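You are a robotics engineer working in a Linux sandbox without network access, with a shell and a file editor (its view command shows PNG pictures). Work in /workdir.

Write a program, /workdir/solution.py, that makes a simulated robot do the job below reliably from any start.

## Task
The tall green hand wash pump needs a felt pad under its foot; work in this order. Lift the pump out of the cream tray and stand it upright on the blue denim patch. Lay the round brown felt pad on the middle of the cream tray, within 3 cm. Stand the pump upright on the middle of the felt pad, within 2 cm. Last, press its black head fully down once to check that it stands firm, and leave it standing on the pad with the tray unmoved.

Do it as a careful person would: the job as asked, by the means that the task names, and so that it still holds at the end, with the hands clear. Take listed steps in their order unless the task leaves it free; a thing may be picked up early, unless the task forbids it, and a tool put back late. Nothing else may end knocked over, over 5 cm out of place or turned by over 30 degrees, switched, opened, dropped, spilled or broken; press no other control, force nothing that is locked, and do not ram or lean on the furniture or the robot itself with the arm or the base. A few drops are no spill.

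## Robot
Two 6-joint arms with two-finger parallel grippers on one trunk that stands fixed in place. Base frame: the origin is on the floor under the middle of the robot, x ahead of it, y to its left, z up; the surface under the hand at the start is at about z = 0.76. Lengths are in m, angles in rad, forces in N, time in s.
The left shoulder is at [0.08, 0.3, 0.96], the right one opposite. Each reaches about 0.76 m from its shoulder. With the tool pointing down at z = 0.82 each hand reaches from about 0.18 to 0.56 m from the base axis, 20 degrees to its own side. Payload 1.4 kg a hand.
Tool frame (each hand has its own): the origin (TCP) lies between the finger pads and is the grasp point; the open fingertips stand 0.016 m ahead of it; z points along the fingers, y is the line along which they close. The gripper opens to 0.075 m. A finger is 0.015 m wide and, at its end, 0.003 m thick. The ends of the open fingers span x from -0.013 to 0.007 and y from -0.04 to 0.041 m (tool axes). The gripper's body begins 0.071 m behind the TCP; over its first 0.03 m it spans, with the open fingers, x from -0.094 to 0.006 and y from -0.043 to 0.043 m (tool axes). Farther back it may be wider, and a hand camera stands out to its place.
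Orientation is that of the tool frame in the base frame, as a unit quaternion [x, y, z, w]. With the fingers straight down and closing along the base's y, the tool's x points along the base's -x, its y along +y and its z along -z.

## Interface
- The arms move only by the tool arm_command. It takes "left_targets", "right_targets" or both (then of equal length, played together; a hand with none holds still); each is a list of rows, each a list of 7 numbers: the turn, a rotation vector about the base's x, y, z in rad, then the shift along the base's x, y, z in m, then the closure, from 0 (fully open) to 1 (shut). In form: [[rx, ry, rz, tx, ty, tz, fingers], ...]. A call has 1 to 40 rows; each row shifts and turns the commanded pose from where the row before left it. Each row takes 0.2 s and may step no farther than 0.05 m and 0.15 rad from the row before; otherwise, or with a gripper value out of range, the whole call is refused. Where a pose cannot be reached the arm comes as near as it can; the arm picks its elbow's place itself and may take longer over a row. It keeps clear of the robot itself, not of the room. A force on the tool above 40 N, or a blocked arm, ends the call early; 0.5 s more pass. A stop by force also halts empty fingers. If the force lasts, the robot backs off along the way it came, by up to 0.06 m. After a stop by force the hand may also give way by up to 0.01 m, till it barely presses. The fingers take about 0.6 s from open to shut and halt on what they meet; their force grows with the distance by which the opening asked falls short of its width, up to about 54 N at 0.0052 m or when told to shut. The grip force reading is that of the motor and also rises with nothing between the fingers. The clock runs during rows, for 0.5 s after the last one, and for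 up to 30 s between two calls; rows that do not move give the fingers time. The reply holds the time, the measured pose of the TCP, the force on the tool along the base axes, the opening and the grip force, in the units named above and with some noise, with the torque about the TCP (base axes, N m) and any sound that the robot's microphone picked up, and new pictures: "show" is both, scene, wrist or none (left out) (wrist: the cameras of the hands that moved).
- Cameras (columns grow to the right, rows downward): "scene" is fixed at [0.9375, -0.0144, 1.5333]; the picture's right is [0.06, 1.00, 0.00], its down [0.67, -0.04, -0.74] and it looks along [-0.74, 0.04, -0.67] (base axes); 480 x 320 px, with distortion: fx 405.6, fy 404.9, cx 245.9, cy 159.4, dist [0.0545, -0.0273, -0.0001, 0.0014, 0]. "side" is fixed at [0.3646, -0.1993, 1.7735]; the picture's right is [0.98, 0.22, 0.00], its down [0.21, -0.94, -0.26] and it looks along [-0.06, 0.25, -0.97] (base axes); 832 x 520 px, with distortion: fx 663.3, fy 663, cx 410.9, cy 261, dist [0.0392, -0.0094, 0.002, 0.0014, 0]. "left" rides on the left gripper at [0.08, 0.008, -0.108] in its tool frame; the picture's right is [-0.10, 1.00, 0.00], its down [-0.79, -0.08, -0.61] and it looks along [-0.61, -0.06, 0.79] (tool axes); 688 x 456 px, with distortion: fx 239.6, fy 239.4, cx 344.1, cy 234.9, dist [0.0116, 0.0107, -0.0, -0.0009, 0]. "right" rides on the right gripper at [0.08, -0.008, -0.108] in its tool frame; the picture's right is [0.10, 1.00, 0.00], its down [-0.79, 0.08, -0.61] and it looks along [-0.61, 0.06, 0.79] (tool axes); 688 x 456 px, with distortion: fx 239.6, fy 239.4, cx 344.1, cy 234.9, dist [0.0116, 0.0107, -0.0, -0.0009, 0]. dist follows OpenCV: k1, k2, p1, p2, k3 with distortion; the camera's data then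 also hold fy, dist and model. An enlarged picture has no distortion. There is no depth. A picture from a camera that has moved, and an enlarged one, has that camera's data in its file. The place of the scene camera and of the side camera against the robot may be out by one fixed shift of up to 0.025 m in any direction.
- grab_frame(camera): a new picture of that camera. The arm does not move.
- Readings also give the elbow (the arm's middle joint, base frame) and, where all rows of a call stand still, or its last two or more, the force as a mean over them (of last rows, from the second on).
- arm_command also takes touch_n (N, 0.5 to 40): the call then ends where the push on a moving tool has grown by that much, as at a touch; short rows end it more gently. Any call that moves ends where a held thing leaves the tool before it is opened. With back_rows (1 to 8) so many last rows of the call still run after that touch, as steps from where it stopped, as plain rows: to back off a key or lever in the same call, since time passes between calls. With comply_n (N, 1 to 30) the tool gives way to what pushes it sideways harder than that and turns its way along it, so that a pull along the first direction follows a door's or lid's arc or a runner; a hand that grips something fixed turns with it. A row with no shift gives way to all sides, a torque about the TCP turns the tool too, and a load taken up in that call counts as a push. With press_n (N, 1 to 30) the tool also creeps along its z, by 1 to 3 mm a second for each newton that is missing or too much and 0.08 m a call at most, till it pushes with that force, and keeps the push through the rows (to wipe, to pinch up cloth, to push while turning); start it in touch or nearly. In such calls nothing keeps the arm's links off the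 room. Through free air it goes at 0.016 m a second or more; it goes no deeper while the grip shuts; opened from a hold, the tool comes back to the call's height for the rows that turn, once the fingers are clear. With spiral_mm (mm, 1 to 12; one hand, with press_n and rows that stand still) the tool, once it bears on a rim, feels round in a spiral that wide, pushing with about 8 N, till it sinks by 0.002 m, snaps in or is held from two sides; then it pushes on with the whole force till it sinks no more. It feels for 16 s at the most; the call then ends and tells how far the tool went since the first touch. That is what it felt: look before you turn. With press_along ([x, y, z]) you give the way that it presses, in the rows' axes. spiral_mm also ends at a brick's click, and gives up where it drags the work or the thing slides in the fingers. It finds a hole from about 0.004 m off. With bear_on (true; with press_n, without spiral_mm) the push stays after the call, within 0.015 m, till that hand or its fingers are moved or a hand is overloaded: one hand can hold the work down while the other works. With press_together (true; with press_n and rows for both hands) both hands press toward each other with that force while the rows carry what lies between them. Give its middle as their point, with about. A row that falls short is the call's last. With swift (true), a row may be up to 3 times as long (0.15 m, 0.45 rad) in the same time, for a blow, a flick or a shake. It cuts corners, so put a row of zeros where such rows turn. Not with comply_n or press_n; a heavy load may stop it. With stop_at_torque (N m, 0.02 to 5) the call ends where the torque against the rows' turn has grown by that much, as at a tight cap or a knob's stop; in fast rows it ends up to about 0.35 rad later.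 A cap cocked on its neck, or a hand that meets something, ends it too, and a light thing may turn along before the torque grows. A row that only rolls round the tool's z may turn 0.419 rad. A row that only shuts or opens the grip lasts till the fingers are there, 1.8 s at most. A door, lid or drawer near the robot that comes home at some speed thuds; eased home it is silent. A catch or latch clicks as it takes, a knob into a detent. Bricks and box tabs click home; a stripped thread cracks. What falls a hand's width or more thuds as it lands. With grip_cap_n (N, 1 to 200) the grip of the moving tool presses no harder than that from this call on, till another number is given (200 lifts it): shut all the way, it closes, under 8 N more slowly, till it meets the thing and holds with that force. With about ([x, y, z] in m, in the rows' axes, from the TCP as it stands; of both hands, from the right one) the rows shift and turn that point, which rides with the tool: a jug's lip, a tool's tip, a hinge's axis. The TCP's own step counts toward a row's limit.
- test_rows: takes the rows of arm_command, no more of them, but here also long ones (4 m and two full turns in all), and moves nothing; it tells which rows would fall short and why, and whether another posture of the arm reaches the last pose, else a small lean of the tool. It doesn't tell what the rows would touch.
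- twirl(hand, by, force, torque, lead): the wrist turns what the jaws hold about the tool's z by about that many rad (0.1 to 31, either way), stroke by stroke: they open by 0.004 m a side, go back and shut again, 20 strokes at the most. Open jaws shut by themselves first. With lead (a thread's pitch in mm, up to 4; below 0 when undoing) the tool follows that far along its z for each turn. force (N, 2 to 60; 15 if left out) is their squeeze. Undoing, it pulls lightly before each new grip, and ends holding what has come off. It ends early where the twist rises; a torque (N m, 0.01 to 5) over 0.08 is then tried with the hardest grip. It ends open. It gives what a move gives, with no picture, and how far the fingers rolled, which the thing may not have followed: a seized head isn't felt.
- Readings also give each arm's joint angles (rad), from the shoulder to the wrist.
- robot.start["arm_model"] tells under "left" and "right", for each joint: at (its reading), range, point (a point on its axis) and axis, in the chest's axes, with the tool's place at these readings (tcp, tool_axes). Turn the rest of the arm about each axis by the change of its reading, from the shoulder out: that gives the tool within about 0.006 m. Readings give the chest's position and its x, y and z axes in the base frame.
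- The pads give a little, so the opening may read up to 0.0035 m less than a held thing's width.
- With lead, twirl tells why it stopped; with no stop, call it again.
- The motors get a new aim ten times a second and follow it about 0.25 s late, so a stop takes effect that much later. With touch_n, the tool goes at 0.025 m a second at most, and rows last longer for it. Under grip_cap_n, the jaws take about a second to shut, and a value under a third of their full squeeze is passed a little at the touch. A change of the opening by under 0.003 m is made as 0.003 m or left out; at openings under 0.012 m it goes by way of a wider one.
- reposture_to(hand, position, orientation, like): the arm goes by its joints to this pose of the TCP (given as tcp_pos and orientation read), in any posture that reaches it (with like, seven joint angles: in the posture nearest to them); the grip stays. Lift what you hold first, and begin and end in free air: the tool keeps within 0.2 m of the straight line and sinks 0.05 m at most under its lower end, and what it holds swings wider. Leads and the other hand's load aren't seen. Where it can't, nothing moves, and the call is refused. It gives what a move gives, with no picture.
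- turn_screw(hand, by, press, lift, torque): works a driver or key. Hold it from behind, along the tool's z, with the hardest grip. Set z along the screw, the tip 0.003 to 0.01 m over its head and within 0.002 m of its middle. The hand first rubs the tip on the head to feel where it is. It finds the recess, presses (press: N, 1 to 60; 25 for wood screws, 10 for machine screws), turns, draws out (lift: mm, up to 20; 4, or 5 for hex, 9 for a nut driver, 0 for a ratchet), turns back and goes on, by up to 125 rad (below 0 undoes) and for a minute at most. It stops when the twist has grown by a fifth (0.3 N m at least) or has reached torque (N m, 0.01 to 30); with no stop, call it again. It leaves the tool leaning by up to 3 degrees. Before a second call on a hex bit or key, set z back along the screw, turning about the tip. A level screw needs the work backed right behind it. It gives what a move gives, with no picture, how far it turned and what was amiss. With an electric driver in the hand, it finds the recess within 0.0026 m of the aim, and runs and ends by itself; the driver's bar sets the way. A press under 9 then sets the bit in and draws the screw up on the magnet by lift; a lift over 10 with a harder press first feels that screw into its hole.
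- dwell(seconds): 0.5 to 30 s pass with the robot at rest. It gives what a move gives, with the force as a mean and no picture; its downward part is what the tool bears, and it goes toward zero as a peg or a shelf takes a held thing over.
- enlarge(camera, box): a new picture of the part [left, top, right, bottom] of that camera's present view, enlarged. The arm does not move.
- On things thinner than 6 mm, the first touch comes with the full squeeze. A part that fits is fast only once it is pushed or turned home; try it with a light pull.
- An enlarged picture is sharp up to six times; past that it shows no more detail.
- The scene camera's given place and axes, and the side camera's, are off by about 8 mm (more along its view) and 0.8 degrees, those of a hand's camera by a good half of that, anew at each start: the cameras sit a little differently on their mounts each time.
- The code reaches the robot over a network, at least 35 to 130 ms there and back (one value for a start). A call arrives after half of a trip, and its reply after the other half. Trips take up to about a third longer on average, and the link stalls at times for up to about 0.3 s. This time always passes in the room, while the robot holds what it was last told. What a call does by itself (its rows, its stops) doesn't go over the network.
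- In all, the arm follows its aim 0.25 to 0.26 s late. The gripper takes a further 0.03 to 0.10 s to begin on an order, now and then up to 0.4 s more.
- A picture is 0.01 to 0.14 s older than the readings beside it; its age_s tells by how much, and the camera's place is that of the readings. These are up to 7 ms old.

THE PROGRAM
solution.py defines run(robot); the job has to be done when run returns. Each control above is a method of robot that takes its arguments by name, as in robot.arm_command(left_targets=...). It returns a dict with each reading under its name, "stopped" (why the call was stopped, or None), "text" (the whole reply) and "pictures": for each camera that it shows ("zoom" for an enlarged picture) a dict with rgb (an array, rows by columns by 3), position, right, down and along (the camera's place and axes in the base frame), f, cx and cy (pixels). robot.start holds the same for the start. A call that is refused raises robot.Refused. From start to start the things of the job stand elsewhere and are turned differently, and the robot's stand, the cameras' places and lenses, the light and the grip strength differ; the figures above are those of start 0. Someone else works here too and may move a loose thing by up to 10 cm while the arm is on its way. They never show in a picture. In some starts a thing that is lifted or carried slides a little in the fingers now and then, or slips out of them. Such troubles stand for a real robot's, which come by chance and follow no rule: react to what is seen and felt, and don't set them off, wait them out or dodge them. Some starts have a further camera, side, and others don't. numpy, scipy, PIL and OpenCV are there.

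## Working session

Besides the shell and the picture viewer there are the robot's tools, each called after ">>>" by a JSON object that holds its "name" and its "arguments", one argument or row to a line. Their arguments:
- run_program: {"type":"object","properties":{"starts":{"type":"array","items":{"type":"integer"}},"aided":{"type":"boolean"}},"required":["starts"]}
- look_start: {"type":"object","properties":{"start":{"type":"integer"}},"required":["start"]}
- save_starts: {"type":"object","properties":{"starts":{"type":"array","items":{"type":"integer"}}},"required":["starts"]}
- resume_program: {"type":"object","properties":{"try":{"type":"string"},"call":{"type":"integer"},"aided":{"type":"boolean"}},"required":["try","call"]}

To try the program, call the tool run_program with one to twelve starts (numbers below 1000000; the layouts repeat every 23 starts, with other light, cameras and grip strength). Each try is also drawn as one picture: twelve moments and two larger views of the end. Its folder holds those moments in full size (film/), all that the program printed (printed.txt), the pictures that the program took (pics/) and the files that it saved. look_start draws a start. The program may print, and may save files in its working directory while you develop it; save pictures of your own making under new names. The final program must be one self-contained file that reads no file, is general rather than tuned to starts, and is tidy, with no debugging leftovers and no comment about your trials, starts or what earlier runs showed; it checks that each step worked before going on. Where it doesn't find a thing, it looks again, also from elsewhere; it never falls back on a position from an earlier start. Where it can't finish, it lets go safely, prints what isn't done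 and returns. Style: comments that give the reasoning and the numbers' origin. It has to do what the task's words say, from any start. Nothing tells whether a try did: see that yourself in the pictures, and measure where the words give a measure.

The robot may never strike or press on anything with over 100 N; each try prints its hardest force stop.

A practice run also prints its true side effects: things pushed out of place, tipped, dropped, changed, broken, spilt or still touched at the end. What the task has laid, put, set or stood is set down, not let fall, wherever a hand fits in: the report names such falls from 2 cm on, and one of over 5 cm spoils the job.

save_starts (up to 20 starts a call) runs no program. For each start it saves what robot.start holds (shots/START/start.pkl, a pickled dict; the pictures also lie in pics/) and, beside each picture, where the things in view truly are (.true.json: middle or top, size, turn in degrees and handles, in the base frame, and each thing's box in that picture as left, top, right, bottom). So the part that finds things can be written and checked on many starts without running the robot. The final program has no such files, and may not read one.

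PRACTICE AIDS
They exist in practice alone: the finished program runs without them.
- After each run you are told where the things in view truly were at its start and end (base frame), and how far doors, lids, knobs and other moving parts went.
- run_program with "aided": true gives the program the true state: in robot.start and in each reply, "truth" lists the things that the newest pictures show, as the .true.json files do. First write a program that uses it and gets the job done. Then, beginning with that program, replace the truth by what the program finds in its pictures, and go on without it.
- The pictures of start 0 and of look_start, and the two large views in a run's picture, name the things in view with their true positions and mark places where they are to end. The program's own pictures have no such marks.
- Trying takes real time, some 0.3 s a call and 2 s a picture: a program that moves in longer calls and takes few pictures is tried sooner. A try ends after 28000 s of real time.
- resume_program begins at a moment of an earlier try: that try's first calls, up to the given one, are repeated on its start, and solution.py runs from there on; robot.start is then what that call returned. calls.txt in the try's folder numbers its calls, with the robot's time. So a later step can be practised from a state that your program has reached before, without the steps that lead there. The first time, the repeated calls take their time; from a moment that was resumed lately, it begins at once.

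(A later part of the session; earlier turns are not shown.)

>>> {"name": "run_program", "arguments": {
  "starts": [3009,3010,3011,3012,3013,3014,3015,3016]
}}

```text
start 3009: the program ran to its end; ended at 188 s after 172 calls; force stops 0; side effects: none; picture: runs/046_start3009/film.png
truly, at the start (base frame, m): hand wash pump middle [0.485, 0.1, 0.84], turned 90.0 degrees; denim patch middle [0.482, -0.168, 0.763], its own corners [[0.569, -0.22, 0.763], [0.555, -0.103, 0.765], [0.398, -0.118, 0.763], [0.412, -0.235, 0.763]], 100% lying open; felt pad middle [0.503, 0.332, 0.762], turned 138.0 degrees; guest tray middle [0.485, 0.1, 0.777], turned 90.0 degrees; hand wash pump head middle [0.492, 0.1, 0.939], slid to -0.0 (shut 0.0, open 0.013); red wool cake middle [0.456, 0.45, 0.79], turned -90.0 degrees; wool winder crank middle [0.529, 0.61, 0.829], turned to 0.0 degrees (shut 0.0, open 180.0); sewing machine middle [0.676, -0.48, 0.899], turned -90.0 degrees; wool winder spindle middle [0.586, 0.61, 0.873], turned to 0.0 degrees (shut 0.0, open 90.0); button press lever middle [0.679, 0.148, 1.082], turned to 0.0 degrees (shut 0.0, open 66.0); button press ram middle [0.751, 0.179, 0.937], slid to 0.0 (shut 0.0, open 0.076); white bobbin middle [0.736, -0.17, 0.766], turned 90.0 degrees; sewing machine switch middle [0.618, -0.62, 0.85], turned to -7.0 degrees (shut -7.0, open 7.0); blue thread spool middle [0.716, -0.09, 0.781], turned 90.0 degrees; bare steel bobbin middle [0.786, -0.21, 0.766], turned 90.0 degrees; brass thimble middle [0.676, -0.01, 0.771], turned 90.0 degrees
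truly, at the end (base frame, m): hand wash pump middle [0.482, 0.112, 0.844], turned 90.0 degrees; denim patch middle [0.482, -0.168, 0.763], its own corners [[0.569, -0.22, 0.763], [0.555, -0.103, 0.765], [0.398, -0.118, 0.763], [0.412, -0.235, 0.763]], 100% lying open; felt pad middle [0.483, 0.109, 0.766], turned 108.0 degrees; guest tray middle [0.485, 0.1, 0.777], turned 90.0 degrees; hand wash pump head middle [0.489, 0.113, 0.943], slid to -0.0 (shut 0.0, open 0.013); red wool cake middle [0.456, 0.45, 0.79], turned -90.0 degrees; brass thimble middle [0.676, -0.01, 0.771], turned 90.0 degrees; button press lever middle [0.679, 0.148, 1.082], turned to 0.0 degrees (shut 0.0, open 66.0); blue thread spool middle [0.716, -0.09, 0.781], turned 90.0 degrees; sewing machine foot lifter middle [0.676, -0.303, 0.943], turned to 40.0 degrees (shut 0.0, open 40.0); sewing machine sew key middle [0.636, -0.348, 0.925], slid to -0.0 (shut 0.0, open 0.002); button press ram middle [0.751, 0.179, 0.937], slid to 0.0 (shut 0.0, open 0.076)
truly, parts that move: hand wash pump head slides from 0 (shut) to 13 (open) mm: -0 at the start, -0 to 13 on the way, -0 at the end; wool winder crank turns from 0 (shut) to 180 (open) degrees: 0 at the start, 0 to 0 on the way, 0 at the end; wool winder spindle turns from 0 (shut) to 90 (open) degrees: 0 at the start, 0 to 0 on the way, 0 at the end; button press lever turns from 0 (shut) to 66 (open) degrees: 0 at the start, 0 to 0 on the way, 0 at the end; button press ram slides from 0 (shut) to 76 (open) mm: 0 at the start, 0 to 0 on the way, 0 at the end; sewing machine switch turns from -7 (shut) to 7 (open) degrees: -7 at the start, -7 to -7 on the way, -7 at the end; sewing machine foot lifter turns from 0 (shut) to 40 (open) degrees: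 40 at the start, 40 to 40 on the way, 40 at the end; bobbin winder switch turns from -7 (shut) to 7 (open) degrees: -7 at the start, -7 to -7 on the way, -7 at the end
Finished.

start 3010: the program ran to its end; ended at 212 s after 185 calls; force stops 0; side effects: none; picture: runs/046_start3010/film.png
truly, at the start (base frame, m): hand wash pump middle [0.485, 0.05, 0.84], turned 90.0 degrees; denim patch middle [0.482, -0.218, 0.763], its own corners [[0.569, -0.27, 0.763], [0.555, -0.153, 0.765], [0.398, -0.168, 0.763], [0.412, -0.285, 0.763]], 100% lying open; felt pad middle [0.422, 0.261, 0.762], turned -99.0 degrees; guest tray middle [0.485, 0.05, 0.777], turned 90.0 degrees; hand wash pump head middle [0.492, 0.05, 0.939], slid to -0.0 (shut 0.0, open 0.013); red wool cake middle [0.456, 0.4, 0.79], turned -90.0 degrees; sewing machine sew key middle [0.636, -0.398, 0.925], slid to -0.0 (shut 0.0, open 0.002); sewing machine needle bar middle [0.664, -0.398, 0.88], slid to 0.0003 (shut 0.0, open 0.015); sewing machine foot lifter middle [0.676, -0.353, 0.943], turned to 40.0 degrees (shut 0.0, open 40.0); sewing machine presser foot middle [0.678, -0.398, 0.852], slid to 0.016 (shut 0.0, open 0.016); wool winder crank middle [0.529, 0.56, 0.829], turned to 0.0 degrees (shut 0.0, open 180.0); wool winder spindle middle [0.586, 0.56, 0.873], turned to 0.0 degrees (shut 0.0, open 90.0); white bobbin middle [0.736, -0.22, 0.766], turned 90.0 degrees; blue thread spool middle [0.716, -0.14, 0.781], turned 90.0 degrees; sewing machine middle [0.676, -0.53, 0.899], turned -90.0 degrees; brass thimble middle [0.676, -0.06, 0.771], turned 90.0 degrees
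truly, at the end (base frame, m): hand wash pump middle [0.481, 0.057, 0.844], turned 91.0 degrees; denim patch middle [0.482, -0.218, 0.763], its own corners [[0.569, -0.27, 0.763], [0.555, -0.153, 0.765], [0.398, -0.168, 0.763], [0.412, -0.285, 0.763]], 100% lying open; felt pad middle [0.48, 0.055, 0.766], turned -96.0 degrees; guest tray middle [0.485, 0.05, 0.777], turned 90.0 degrees; hand wash pump head middle [0.488, 0.057, 0.943], slid to -0.0 (shut 0.0, open 0.013); red wool cake middle [0.456, 0.4, 0.79], turned -90.0 degrees; button press lever middle [0.679, 0.098, 1.082], turned to 0.0 degrees (shut 0.0, open 66.0); brass thimble middle [0.676, -0.06, 0.771], turned 90.0 degrees; blue thread spool middle [0.716, -0.14, 0.781], turned 90.0 degrees; button press ram middle [0.751, 0.129, 0.937], slid to 0.0 (shut 0.0, open 0.076); sewing machine foot lifter middle [0.676, -0.353, 0.943], turned to 40.0 degrees (shut 0.0, open 40.0); sewing machine sew key middle [0.636, -0.398, 0.925], slid to -0.0 (shut 0.0, open 0.002)
truly, parts that move: hand wash pump head slides from 0 (shut) to 13 (open) mm: -0 at the start, -0 to 13 on the way, -0 at the end; sewing machine sew key slides from 0 (shut) to 2 (open) mm: -0 at the start, -0 to -0 on the way, -0 at the end; sewing machine needle bar slides from 0 (shut) to 15 (open) mm: 0.3 at the start, 0.3 to 0.3 on the way, 0.3 at the end; sewing machine foot lifter turns from 0 (shut) to 40 (open) degrees: 40 at the start, 40 to 40 on the way, 40 at the end; sewing machine presser foot slides from 0 (shut) to 16 (open) mm: 16 at the start, 16 to 16 on the way, 16 at the end; wool winder crank turns from 0 (shut) to 180 (open) degrees: 0 at the start, 0 to 0 on the way, 0 at the end; wool winder spindle turns from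 0 (shut) to 90 (open) degrees: 0 at the start, 0 to 0 on the way, 0 at the end; button press lever turns from 0 (shut) to 66 (open) degrees: 0 at the start, 0 to 0 on the way, 0 at the end
Setback: the pad isn't where it was.
Finished.

start 3011: the program ran to its end; ended at 191 s after 179 calls; force stops 0; side effects: none; picture: runs/046_start3011/film.png
truly, at the start (base frame, m): hand wash pump middle [0.535, 0.05, 0.84], turned 90.0 degrees; denim patch middle [0.532, -0.218, 0.763], its own corners [[0.619, -0.27, 0.763], [0.605, -0.153, 0.765], [0.448, -0.168, 0.763], [0.462, -0.285, 0.763]], 100% lying open; felt pad middle [0.495, 0.248, 0.762], turned -22.0 degrees; guest tray middle [0.535, 0.05, 0.777], turned 90.0 degrees; hand wash pump head middle [0.542, 0.05, 0.939], slid to -0.0 (shut 0.0, open 0.013); red wool cake middle [0.506, 0.4, 0.79], turned -90.0 degrees; sewing machine sew key middle [0.686, -0.398, 0.925], slid to -0.0 (shut 0.0, open 0.002); wool winder crank middle [0.579, 0.56, 0.829], turned to 0.0 degrees (shut 0.0, open 180.0); sewing machine foot lifter middle [0.726, -0.353, 0.943], turned to 40.0 degrees (shut 0.0, open 40.0); sewing machine presser foot middle [0.728, -0.398, 0.852], slid to 0.016 (shut 0.0, open 0.016); wool winder spindle middle [0.636, 0.56, 0.873], turned to 0.0 degrees (shut 0.0, open 90.0); white bobbin middle [0.786, -0.22, 0.766], turned 90.0 degrees; sewing machine middle [0.726, -0.53, 0.899], turned -90.0 degrees; blue thread spool middle [0.766, -0.14, 0.781], turned 90.0 degrees; brass thimble middle [0.726, -0.06, 0.771], turned 90.0 degrees; button press lever middle [0.729, 0.098, 1.082], turned to 0.0 degrees (shut 0.0, open 66.0)
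truly, at the end (base frame, m): hand wash pump middle [0.523, 0.051, 0.844], turned 94.0 degrees; denim patch middle [0.532, -0.218, 0.763], its own corners [[0.619, -0.27, 0.763], [0.605, -0.153, 0.765], [0.448, -0.168, 0.763], [0.462, -0.285, 0.763]], 100% lying open; felt pad middle [0.521, 0.048, 0.766], turned -47.0 degrees; guest tray middle [0.535, 0.05, 0.777], turned 90.0 degrees; hand wash pump head middle [0.53, 0.052, 0.943], slid to -0.0 (shut 0.0, open 0.013); red wool cake middle [0.506, 0.4, 0.79], turned -90.0 degrees; button press lever middle [0.729, 0.098, 1.082], turned to 0.0 degrees (shut 0.0, open 66.0); brass thimble middle [0.726, -0.06, 0.771], turned 90.0 degrees; button press ram middle [0.801, 0.129, 0.937], slid to 0.0 (shut 0.0, open 0.076)
truly, parts that move: hand wash pump head slides from 0 (shut) to 13 (open) mm: -0 at the start, -0 to 13 on the way, -0 at the end; sewing machine sew key slides from 0 (shut) to 2 (open) mm: -0 at the start, -0 to -0 on the way, -0 at the end; wool winder crank turns from 0 (shut) to 180 (open) degrees: 0 at the start, 0 to 0 on the way, 0 at the end; sewing machine foot lifter turns from 0 (shut) to 40 (open) degrees: 40 at the start, 40 to 40 on the way, 40 at the end; sewing machine presser foot slides from 0 (shut) to 16 (open) mm: 16 at the start, 16 to 16 on the way, 16 at the end; wool winder spindle turns from 0 (shut) to 90 (open) degrees: 0 at the start, 0 to 0 on the way, 0 at the end; button press lever turns from 0 (shut) to 66 (open) degrees: 0 at the start, 0 to 0 on the way, 0 at the end; button press ram slides from 0 (shut) to 76 (open) mm: 0 at the start, 0 to 0 on the way, 0 at the end
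Finished.

start 3012: the program ran to its end; ended at 222 s after 206 calls; force stops 0; side effects: none; picture: runs/046_start3012/film.png
truly, at the start (base frame, m): hand wash pump middle [0.485, 0.0, 0.84], turned 90.0 degrees; denim patch middle [0.482, -0.268, 0.763], its own corners [[0.569, -0.32, 0.763], [0.555, -0.203, 0.765], [0.398, -0.218, 0.763], [0.412, -0.335, 0.763]], 100% lying open; felt pad middle [0.555, 0.179, 0.762], turned -127.0 degrees; guest tray middle [0.485, 0.0, 0.777], turned 90.0 degrees; hand wash pump head middle [0.492, 0.0, 0.939], slid to -0.0 (shut 0.0, open 0.013); red wool cake middle [0.456, 0.35, 0.79], turned -90.0 degrees; wool winder crank middle [0.529, 0.51, 0.829], turned to 0.0 degrees (shut 0.0, open 180.0); wool winder spindle middle [0.586, 0.51, 0.873], turned to 0.0 degrees (shut 0.0, open 90.0); sewing machine sew key middle [0.636, -0.448, 0.925], slid to -0.0 (shut 0.0, open 0.002); sewing machine foot lifter middle [0.676, -0.403, 0.943], turned to 40.0 degrees (shut 0.0, open 40.0); blue thread spool middle [0.716, -0.19, 0.781], turned 90.0 degrees; brass thimble middle [0.676, -0.11, 0.771], turned 90.0 degrees; white bobbin middle [0.736, -0.27, 0.766], turned 90.0 degrees; bare steel bobbin middle [0.786, -0.31, 0.766], turned 90.0 degrees; sewing machine middle [0.676, -0.58, 0.899], turned -90.0 degrees; button press ram middle [0.751, 0.079, 0.937], slid to 0.0 (shut 0.0, open 0.076)
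truly, at the end (base frame, m): hand wash pump middle [0.492, 0.007, 0.844], turned 91.0 degrees; denim patch middle [0.482, -0.268, 0.763], its own corners [[0.569, -0.32, 0.763], [0.555, -0.203, 0.765], [0.398, -0.218, 0.763], [0.412, -0.335, 0.763]], 100% lying open; felt pad middle [0.491, 0.009, 0.766], turned -147.0 degrees; guest tray middle [0.485, 0.0, 0.777], turned 90.0 degrees; hand wash pump head middle [0.499, 0.007, 0.943], slid to -0.0 (shut 0.0, open 0.013); red wool cake middle [0.456, 0.35, 0.79], turned -90.0 degrees; button press lever middle [0.679, 0.048, 1.082], turned to 0.0 degrees (shut 0.0, open 66.0); brass thimble middle [0.676, -0.11, 0.771], turned 90.0 degrees; button press ram middle [0.751, 0.079, 0.937], slid to 0.0 (shut 0.0, open 0.076); blue thread spool middle [0.716, -0.19, 0.781], turned 90.0 degrees
truly, parts that move: hand wash pump head slides from 0 (shut) to 13 (open) mm: -0 at the start, -0 to 13 on the way, -0 at the end; wool winder crank turns from 0 (shut) to 180 (open) degrees: 0 at the start, 0 to 0 on the way, 0 at the end; wool winder spindle turns from 0 (shut) to 90 (open) degrees: 0 at the start, 0 to 0 on the way, 0 at the end; sewing machine sew key slides from 0 (shut) to 2 (open) mm: -0 at the start, -0 to -0 on the way, -0 at the end; sewing machine foot lifter turns from 0 (shut) to 40 (open) degrees: 40 at the start, 40 to 40 on the way, 40 at the end; button press ram slides from 0 (shut) to 76 (open) mm: 0 at the start, 0 to 0 on the way, 0 at the end; button press lever turns from 0 (shut) to 66 (open) degrees: 0 at the start, 0 to 0 on the way, 0 at the end; bobbin winder switch turns from -7 (shut) to 7 (open) degrees: -7 at the start, -7 to -7 on the way, -7 at the end
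Finished.

start 3013: the program ran to its end; ended at 213 s after 197 calls; force stops 0; side effects: none; picture: runs/046_start3013/film.png
truly, at the start (base frame, m): hand wash pump middle [0.435, 0.05, 0.84], turned 90.0 degrees; denim patch middle [0.432, -0.218, 0.763], its own corners [[0.519, -0.27, 0.763], [0.505, -0.153, 0.765], [0.348, -0.168, 0.763], [0.362, -0.285, 0.763]], 100% lying open; felt pad middle [0.432, 0.267, 0.762], turned -151.0 degrees; guest tray middle [0.435, 0.05, 0.777], turned 90.0 degrees; hand wash pump head middle [0.442, 0.05, 0.939], slid to -0.0 (shut 0.0, open 0.013); red wool cake middle [0.406, 0.4, 0.79], turned -90.0 degrees; sewing machine sew key middle [0.586, -0.398, 0.925], slid to -0.0 (shut 0.0, open 0.002); sewing machine foot lifter middle [0.626, -0.353, 0.943], turned to 40.0 degrees (shut 0.0, open 40.0); sewing machine presser foot middle [0.628, -0.398, 0.852], slid to 0.016 (shut 0.0, open 0.016); wool winder crank middle [0.479, 0.56, 0.829], turned to 0.0 degrees (shut 0.0, open 180.0); wool winder spindle middle [0.536, 0.56, 0.873], turned to 0.0 degrees (shut 0.0, open 90.0); white bobbin middle [0.686, -0.22, 0.766], turned 90.0 degrees; blue thread spool middle [0.666, -0.14, 0.781], turned 90.0 degrees; sewing machine middle [0.626, -0.53, 0.899], turned -90.0 degrees; button press ram middle [0.701, 0.129, 0.937], slid to 0.0 (shut 0.0, open 0.076); brass thimble middle [0.626, -0.06, 0.771], turned 90.0 degrees
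truly, at the end (base frame, m): hand wash pump middle [0.442, 0.057, 0.844], turned 90.0 degrees; denim patch middle [0.432, -0.218, 0.763], its own corners [[0.519, -0.27, 0.763], [0.505, -0.153, 0.765], [0.348, -0.168, 0.763], [0.362, -0.285, 0.763]], 100% lying open; felt pad middle [0.443, 0.06, 0.766], turned 169.0 degrees; guest tray middle [0.435, 0.05, 0.777], turned 90.0 degrees; hand wash pump head middle [0.449, 0.057, 0.943], slid to -0.0 (shut 0.0, open 0.013); red wool cake middle [0.406, 0.4, 0.79], turned -90.0 degrees; button press lever middle [0.629, 0.098, 1.082], turned to 0.0 degrees (shut 0.0, open 66.0); brass thimble middle [0.626, -0.06, 0.771], turned 90.0 degrees; blue thread spool middle [0.666, -0.14, 0.781], turned 90.0 degrees; sewing machine foot lifter middle [0.626, -0.353, 0.943], turned to 40.0 degrees (shut 0.0, open 40.0); button press ram middle [0.701, 0.129, 0.937], slid to 0.0 (shut 0.0, open 0.076); sewing machine sew key middle [0.586, -0.398, 0.925], slid to -0.0 (shut 0.0, open 0.002)
truly, parts that move: hand wash pump head slides from 0 (shut) to 13 (open) mm: -0 at the start, -0 to 13 on the way, -0 at the end; sewing machine sew key slides from 0 (shut) to 2 (open) mm: -0 at the start, -0 to -0 on the way, -0 at the end; sewing machine foot lifter turns from 0 (shut) to 40 (open) degrees: 40 at the start, 40 to 40 on the way, 40 at the end; sewing machine presser foot slides from 0 (shut) to 16 (open) mm: 16 at the start, 16 to 16 on the way, 16 at the end; wool winder crank turns from 0 (shut) to 180 (open) degrees: 0 at the start, 0 to 0 on the way, 0 at the end; wool winder spindle turns from 0 (shut) to 90 (open) degrees: 0 at the start, 0 to 0 on the way, 0 at the end; button press ram slides from 0 (shut) to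 76 (open) mm: 0 at the start, 0 to 0 on the way, 0 at the end; button press lever turns from 0 (shut) to 66 (open) degrees: 0 at the start, 0 to 0 on the way, 0 at the end
Finished.

start 3014: the program ran to its end; ended at 330 s after 290 calls; force stops 0; side effects: none; picture: runs/046_start3014/film.png
truly, at the start (base frame, m): hand wash pump middle [0.535, 0.05, 0.84], turned 90.0 degrees; denim patch middle [0.532, -0.218, 0.763], its own corners [[0.619, -0.27, 0.763], [0.605, -0.153, 0.765], [0.448, -0.168, 0.763], [0.462, -0.285, 0.763]], 100% lying open; felt pad middle [0.481, 0.289, 0.762], turned -124.0 degrees; guest tray middle [0.535, 0.05, 0.777], turned 90.0 degrees; hand wash pump head middle [0.542, 0.05, 0.939], slid to -0.0 (shut 0.0, open 0.013); red wool cake middle [0.506, 0.4, 0.79], turned -90.0 degrees; sewing machine sew key middle [0.686, -0.398, 0.925], slid to -0.0 (shut 0.0, open 0.002); wool winder crank middle [0.579, 0.56, 0.829], turned to 0.0 degrees (shut 0.0, open 180.0); wool winder spindle middle [0.636, 0.56, 0.873], turned to 0.0 degrees (shut 0.0, open 90.0); sewing machine middle [0.726, -0.53, 0.899], turned -90.0 degrees; white bobbin middle [0.786, -0.22, 0.766], turned 90.0 degrees; blue thread spool middle [0.766, -0.14, 0.781], turned 90.0 degrees; brass thimble middle [0.726, -0.06, 0.771], turned 90.0 degrees; button press lever middle [0.729, 0.098, 1.082], turned to 0.0 degrees (shut 0.0, open 66.0); button press ram middle [0.801, 0.129, 0.937], slid to 0.0 (shut 0.0, open 0.076)
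truly, at the end (base frame, m): hand wash pump middle [0.536, 0.052, 0.844], turned 91.0 degrees; denim patch middle [0.532, -0.218, 0.763], its own corners [[0.619, -0.27, 0.763], [0.605, -0.153, 0.765], [0.448, -0.168, 0.763], [0.462, -0.285, 0.763]], 100% lying open; felt pad middle [0.536, 0.05, 0.766], turned -167.0 degrees; guest tray middle [0.536, 0.052, 0.777], turned 90.0 degrees; hand wash pump head middle [0.543, 0.052, 0.943], slid to -0.0 (shut 0.0, open 0.013); red wool cake middle [0.506, 0.4, 0.79], turned -90.0 degrees; button press lever middle [0.729, 0.098, 1.082], turned to 0.0 degrees (shut 0.0, open 66.0); brass thimble middle [0.726, -0.06, 0.771], turned 90.0 degrees; blue thread spool middle [0.766, -0.14, 0.781], turned 90.0 degrees; button press ram middle [0.801, 0.129, 0.937], slid to 0.0 (shut 0.0, open 0.076)
truly, parts that move: hand wash pump head slides from 0 (shut) to 13 (open) mm: -0 at the start, -0 to 13 on the way, -0 at the end; sewing machine sew key slides from 0 (shut) to 2 (open) mm: -0 at the start, -0 to -0 on the way, -0 at the end; wool winder crank turns from 0 (shut) to 180 (open) degrees: 0 at the start, 0 to 0 on the way, 0 at the end; wool winder spindle turns from 0 (shut) to 90 (open) degrees: 0 at the start, 0 to 0 on the way, 0 at the end; button press lever turns from 0 (shut) to 66 (open) degrees: 0 at the start, 0 to 0 on the way, 0 at the end; button press ram slides from 0 (shut) to 76 (open) mm: 0 at the start, 0 to 0 on the way, 0 at the end; bobbin winder switch turns from -7 (shut) to 7 (open) degrees: -7 at the start, -7 to -7 on the way, -7 at the end; bobbin winder spindle turns from 0 (shut) to 90 (open) degrees: -0 at the start, -0 to -0 on the way, -0 at the end
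Setback: the pad has left the middle of the tray.
Finished.

start 3015: the program ran to its end; ended at 185 s after 172 calls; force stops 0; side effects: none; picture: runs/046_start3015/film.png
truly, at the start (base frame, m): hand wash pump middle [0.485, 0.05, 0.84], turned 90.0 degrees; denim patch middle [0.482, -0.218, 0.763], its own corners [[0.569, -0.27, 0.763], [0.555, -0.153, 0.765], [0.398, -0.168, 0.763], [0.412, -0.285, 0.763]], 100% lying open; felt pad middle [0.535, 0.208, 0.762], turned 11.0 degrees; guest tray middle [0.485, 0.05, 0.777], turned 90.0 degrees; hand wash pump head middle [0.492, 0.05, 0.939], slid to -0.0 (shut 0.0, open 0.013); red wool cake middle [0.456, 0.4, 0.79], turned -90.0 degrees; sewing machine sew key middle [0.636, -0.398, 0.925], slid to -0.0 (shut 0.0, open 0.002); sewing machine foot lifter middle [0.676, -0.353, 0.943], turned to 40.0 degrees (shut 0.0, open 40.0); sewing machine presser foot middle [0.678, -0.398, 0.852], slid to 0.016 (shut 0.0, open 0.016); wool winder crank middle [0.529, 0.56, 0.829], turned to 0.0 degrees (shut 0.0, open 180.0); wool winder spindle middle [0.586, 0.56, 0.873], turned to 0.0 degrees (shut 0.0, open 90.0); white bobbin middle [0.736, -0.22, 0.766], turned 90.0 degrees; blue thread spool middle [0.716, -0.14, 0.781], turned 90.0 degrees; sewing machine middle [0.676, -0.53, 0.899], turned -90.0 degrees; brass thimble middle [0.676, -0.06, 0.771], turned 90.0 degrees; button press lever middle [0.679, 0.098, 1.082], turned to 0.0 degrees (shut 0.0, open 66.0)
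truly, at the end (base frame, m): hand wash pump middle [0.49, 0.058, 0.844], turned 97.0 degrees; denim patch middle [0.482, -0.218, 0.763], its own corners [[0.569, -0.27, 0.763], [0.555, -0.153, 0.765], [0.398, -0.168, 0.763], [0.412, -0.285, 0.763]], 100% lying open; felt pad middle [0.49, 0.059, 0.766], turned 52.0 degrees; guest tray middle [0.485, 0.05, 0.777], turned 90.0 degrees; hand wash pump head middle [0.497, 0.059, 0.943], slid to -0.0 (shut 0.0, open 0.013); red wool cake middle [0.456, 0.4, 0.79], turned -90.0 degrees; button press lever middle [0.679, 0.098, 1.082], turned to 0.0 degrees (shut 0.0, open 66.0); brass thimble middle [0.676, -0.06, 0.771], turned 90.0 degrees; blue thread spool middle [0.716, -0.14, 0.781], turned 90.0 degrees; button press ram middle [0.751, 0.129, 0.937], slid to 0.0 (shut 0.0, open 0.076); sewing machine foot lifter middle [0.676, -0.353, 0.943], turned to 40.0 degrees (shut 0.0, open 40.0)
truly, parts that move: hand wash pump head slides from 0 (shut) to 13 (open) mm: -0 at the start, -0 to 13 on the way, -0 at the end; sewing machine sew key slides from 0 (shut) to 2 (open) mm: -0 at the start, -0 to -0 on the way, -0 at the end; sewing machine foot lifter turns from 0 (shut) to 40 (open) degrees: 40 at the start, 40 to 40 on the way, 40 at the end; sewing machine presser foot slides from 0 (shut) to 16 (open) mm: 16 at the start, 16 to 16 on the way, 16 at the end; wool winder crank turns from 0 (shut) to 180 (open) degrees: 0 at the start, 0 to 0 on the way, 0 at the end; wool winder spindle turns from 0 (shut) to 90 (open) degrees: 0 at the start, 0 to 0 on the way, 0 at the end; button press lever turns from 0 (shut) to 66 (open) degrees: 0 at the start, 0 to 0 on the way, 0 at the end; sewing machine switch turns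 from -7 (shut) to 7 (open) degrees: -7 at the start, -7 to -7 on the way, -7 at the end
Finished.

start 3016: the program ran to its end; ended at 282 s after 251 calls; force stops 0; side effects: none; picture: runs/046_start3016/film.png
truly, at the start (base frame, m): hand wash pump middle [0.435, 0.05, 0.84], turned 90.0 degrees; denim patch middle [0.432, -0.218, 0.763], its own corners [[0.519, -0.27, 0.763], [0.505, -0.153, 0.765], [0.348, -0.168, 0.763], [0.362, -0.285, 0.763]], 100% lying open; felt pad middle [0.461, 0.237, 0.762], turned -60.0 degrees; guest tray middle [0.435, 0.05, 0.777], turned 90.0 degrees; hand wash pump head middle [0.442, 0.05, 0.939], slid to -0.0 (shut 0.0, open 0.013); red wool cake middle [0.406, 0.4, 0.79], turned -90.0 degrees; sewing machine sew key middle [0.586, -0.398, 0.925], slid to -0.0 (shut 0.0, open 0.002); sewing machine foot lifter middle [0.626, -0.353, 0.943], turned to 40.0 degrees (shut 0.0, open 40.0); sewing machine presser foot middle [0.628, -0.398, 0.852], slid to 0.016 (shut 0.0, open 0.016); wool winder crank middle [0.479, 0.56, 0.829], turned to 0.0 degrees (shut 0.0, open 180.0); wool winder spindle middle [0.536, 0.56, 0.873], turned to 0.0 degrees (shut 0.0, open 90.0); white bobbin middle [0.686, -0.22, 0.766], turned 90.0 degrees; blue thread spool middle [0.666, -0.14, 0.781], turned 90.0 degrees; sewing machine middle [0.626, -0.53, 0.899], turned -90.0 degrees; button press ram middle [0.701, 0.129, 0.937], slid to 0.0 (shut 0.0, open 0.076); brass thimble middle [0.626, -0.06, 0.771], turned 90.0 degrees
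truly, at the end (base frame, m): hand wash pump middle [0.441, 0.054, 0.844], turned 122.0 degrees; denim patch middle [0.432, -0.218, 0.763], its own corners [[0.519, -0.27, 0.763], [0.505, -0.153, 0.765], [0.348, -0.168, 0.763], [0.362, -0.285, 0.763]], 100% lying open; felt pad middle [0.44, 0.053, 0.766], turned -102.0 degrees; guest tray middle [0.435, 0.05, 0.777], turned 90.0 degrees; hand wash pump head middle [0.447, 0.058, 0.943], slid to -0.0 (shut 0.0, open 0.013); red wool cake middle [0.406, 0.4, 0.79], turned -90.0 degrees; button press lever middle [0.629, 0.098, 1.082], turned to 0.0 degrees (shut 0.0, open 66.0); brass thimble middle [0.626, -0.06, 0.771], turned 90.0 degrees; blue thread spool middle [0.666, -0.14, 0.781], turned 90.0 degrees; sewing machine foot lifter middle [0.626, -0.353, 0.943], turned to 40.0 degrees (shut 0.0, open 40.0); sewing machine sew key middle [0.586, -0.398, 0.925], slid to -0.0 (shut 0.0, open 0.002); button press ram middle [0.701, 0.129, 0.937], slid to 0.0 (shut 0.0, open 0.076)
truly, parts that move: hand wash pump head slides from 0 (shut) to 13 (open) mm: -0 at the start, -0 to 13 on the way, -0 at the end; sewing machine sew key slides from 0 (shut) to 2 (open) mm: -0 at the start, -0 to -0 on the way, -0 at the end; sewing machine foot lifter turns from 0 (shut) to 40 (open) degrees: 40 at the start, 40 to 40 on the way, 40 at the end; sewing machine presser foot slides from 0 (shut) to 16 (open) mm: 16 at the start, 16 to 16 on the way, 16 at the end; wool winder crank turns from 0 (shut) to 180 (open) degrees: 0 at the start, 0 to 0 on the way, 0 at the end; wool winder spindle turns from 0 (shut) to 90 (open) degrees: 0 at the start, 0 to 0 on the way, 0 at the end; button press ram slides from 0 (shut) to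 76 (open) mm: 0 at the start, 0 to 0 on the way, 0 at the end; button press lever turns from 0 (shut) to 66 (open) degrees: 0 at the start, 0 to 0 on the way, 0 at the end
Setback: the right arm was stopped: stopped in row 9 (right hand): the held thing left the tool; the commanded pose is now the measured one.
Setback: the right arm was stopped: stopped in row 9 (right hand): the held thing left the tool; the commanded pose is now the measured one.
Finished.
```

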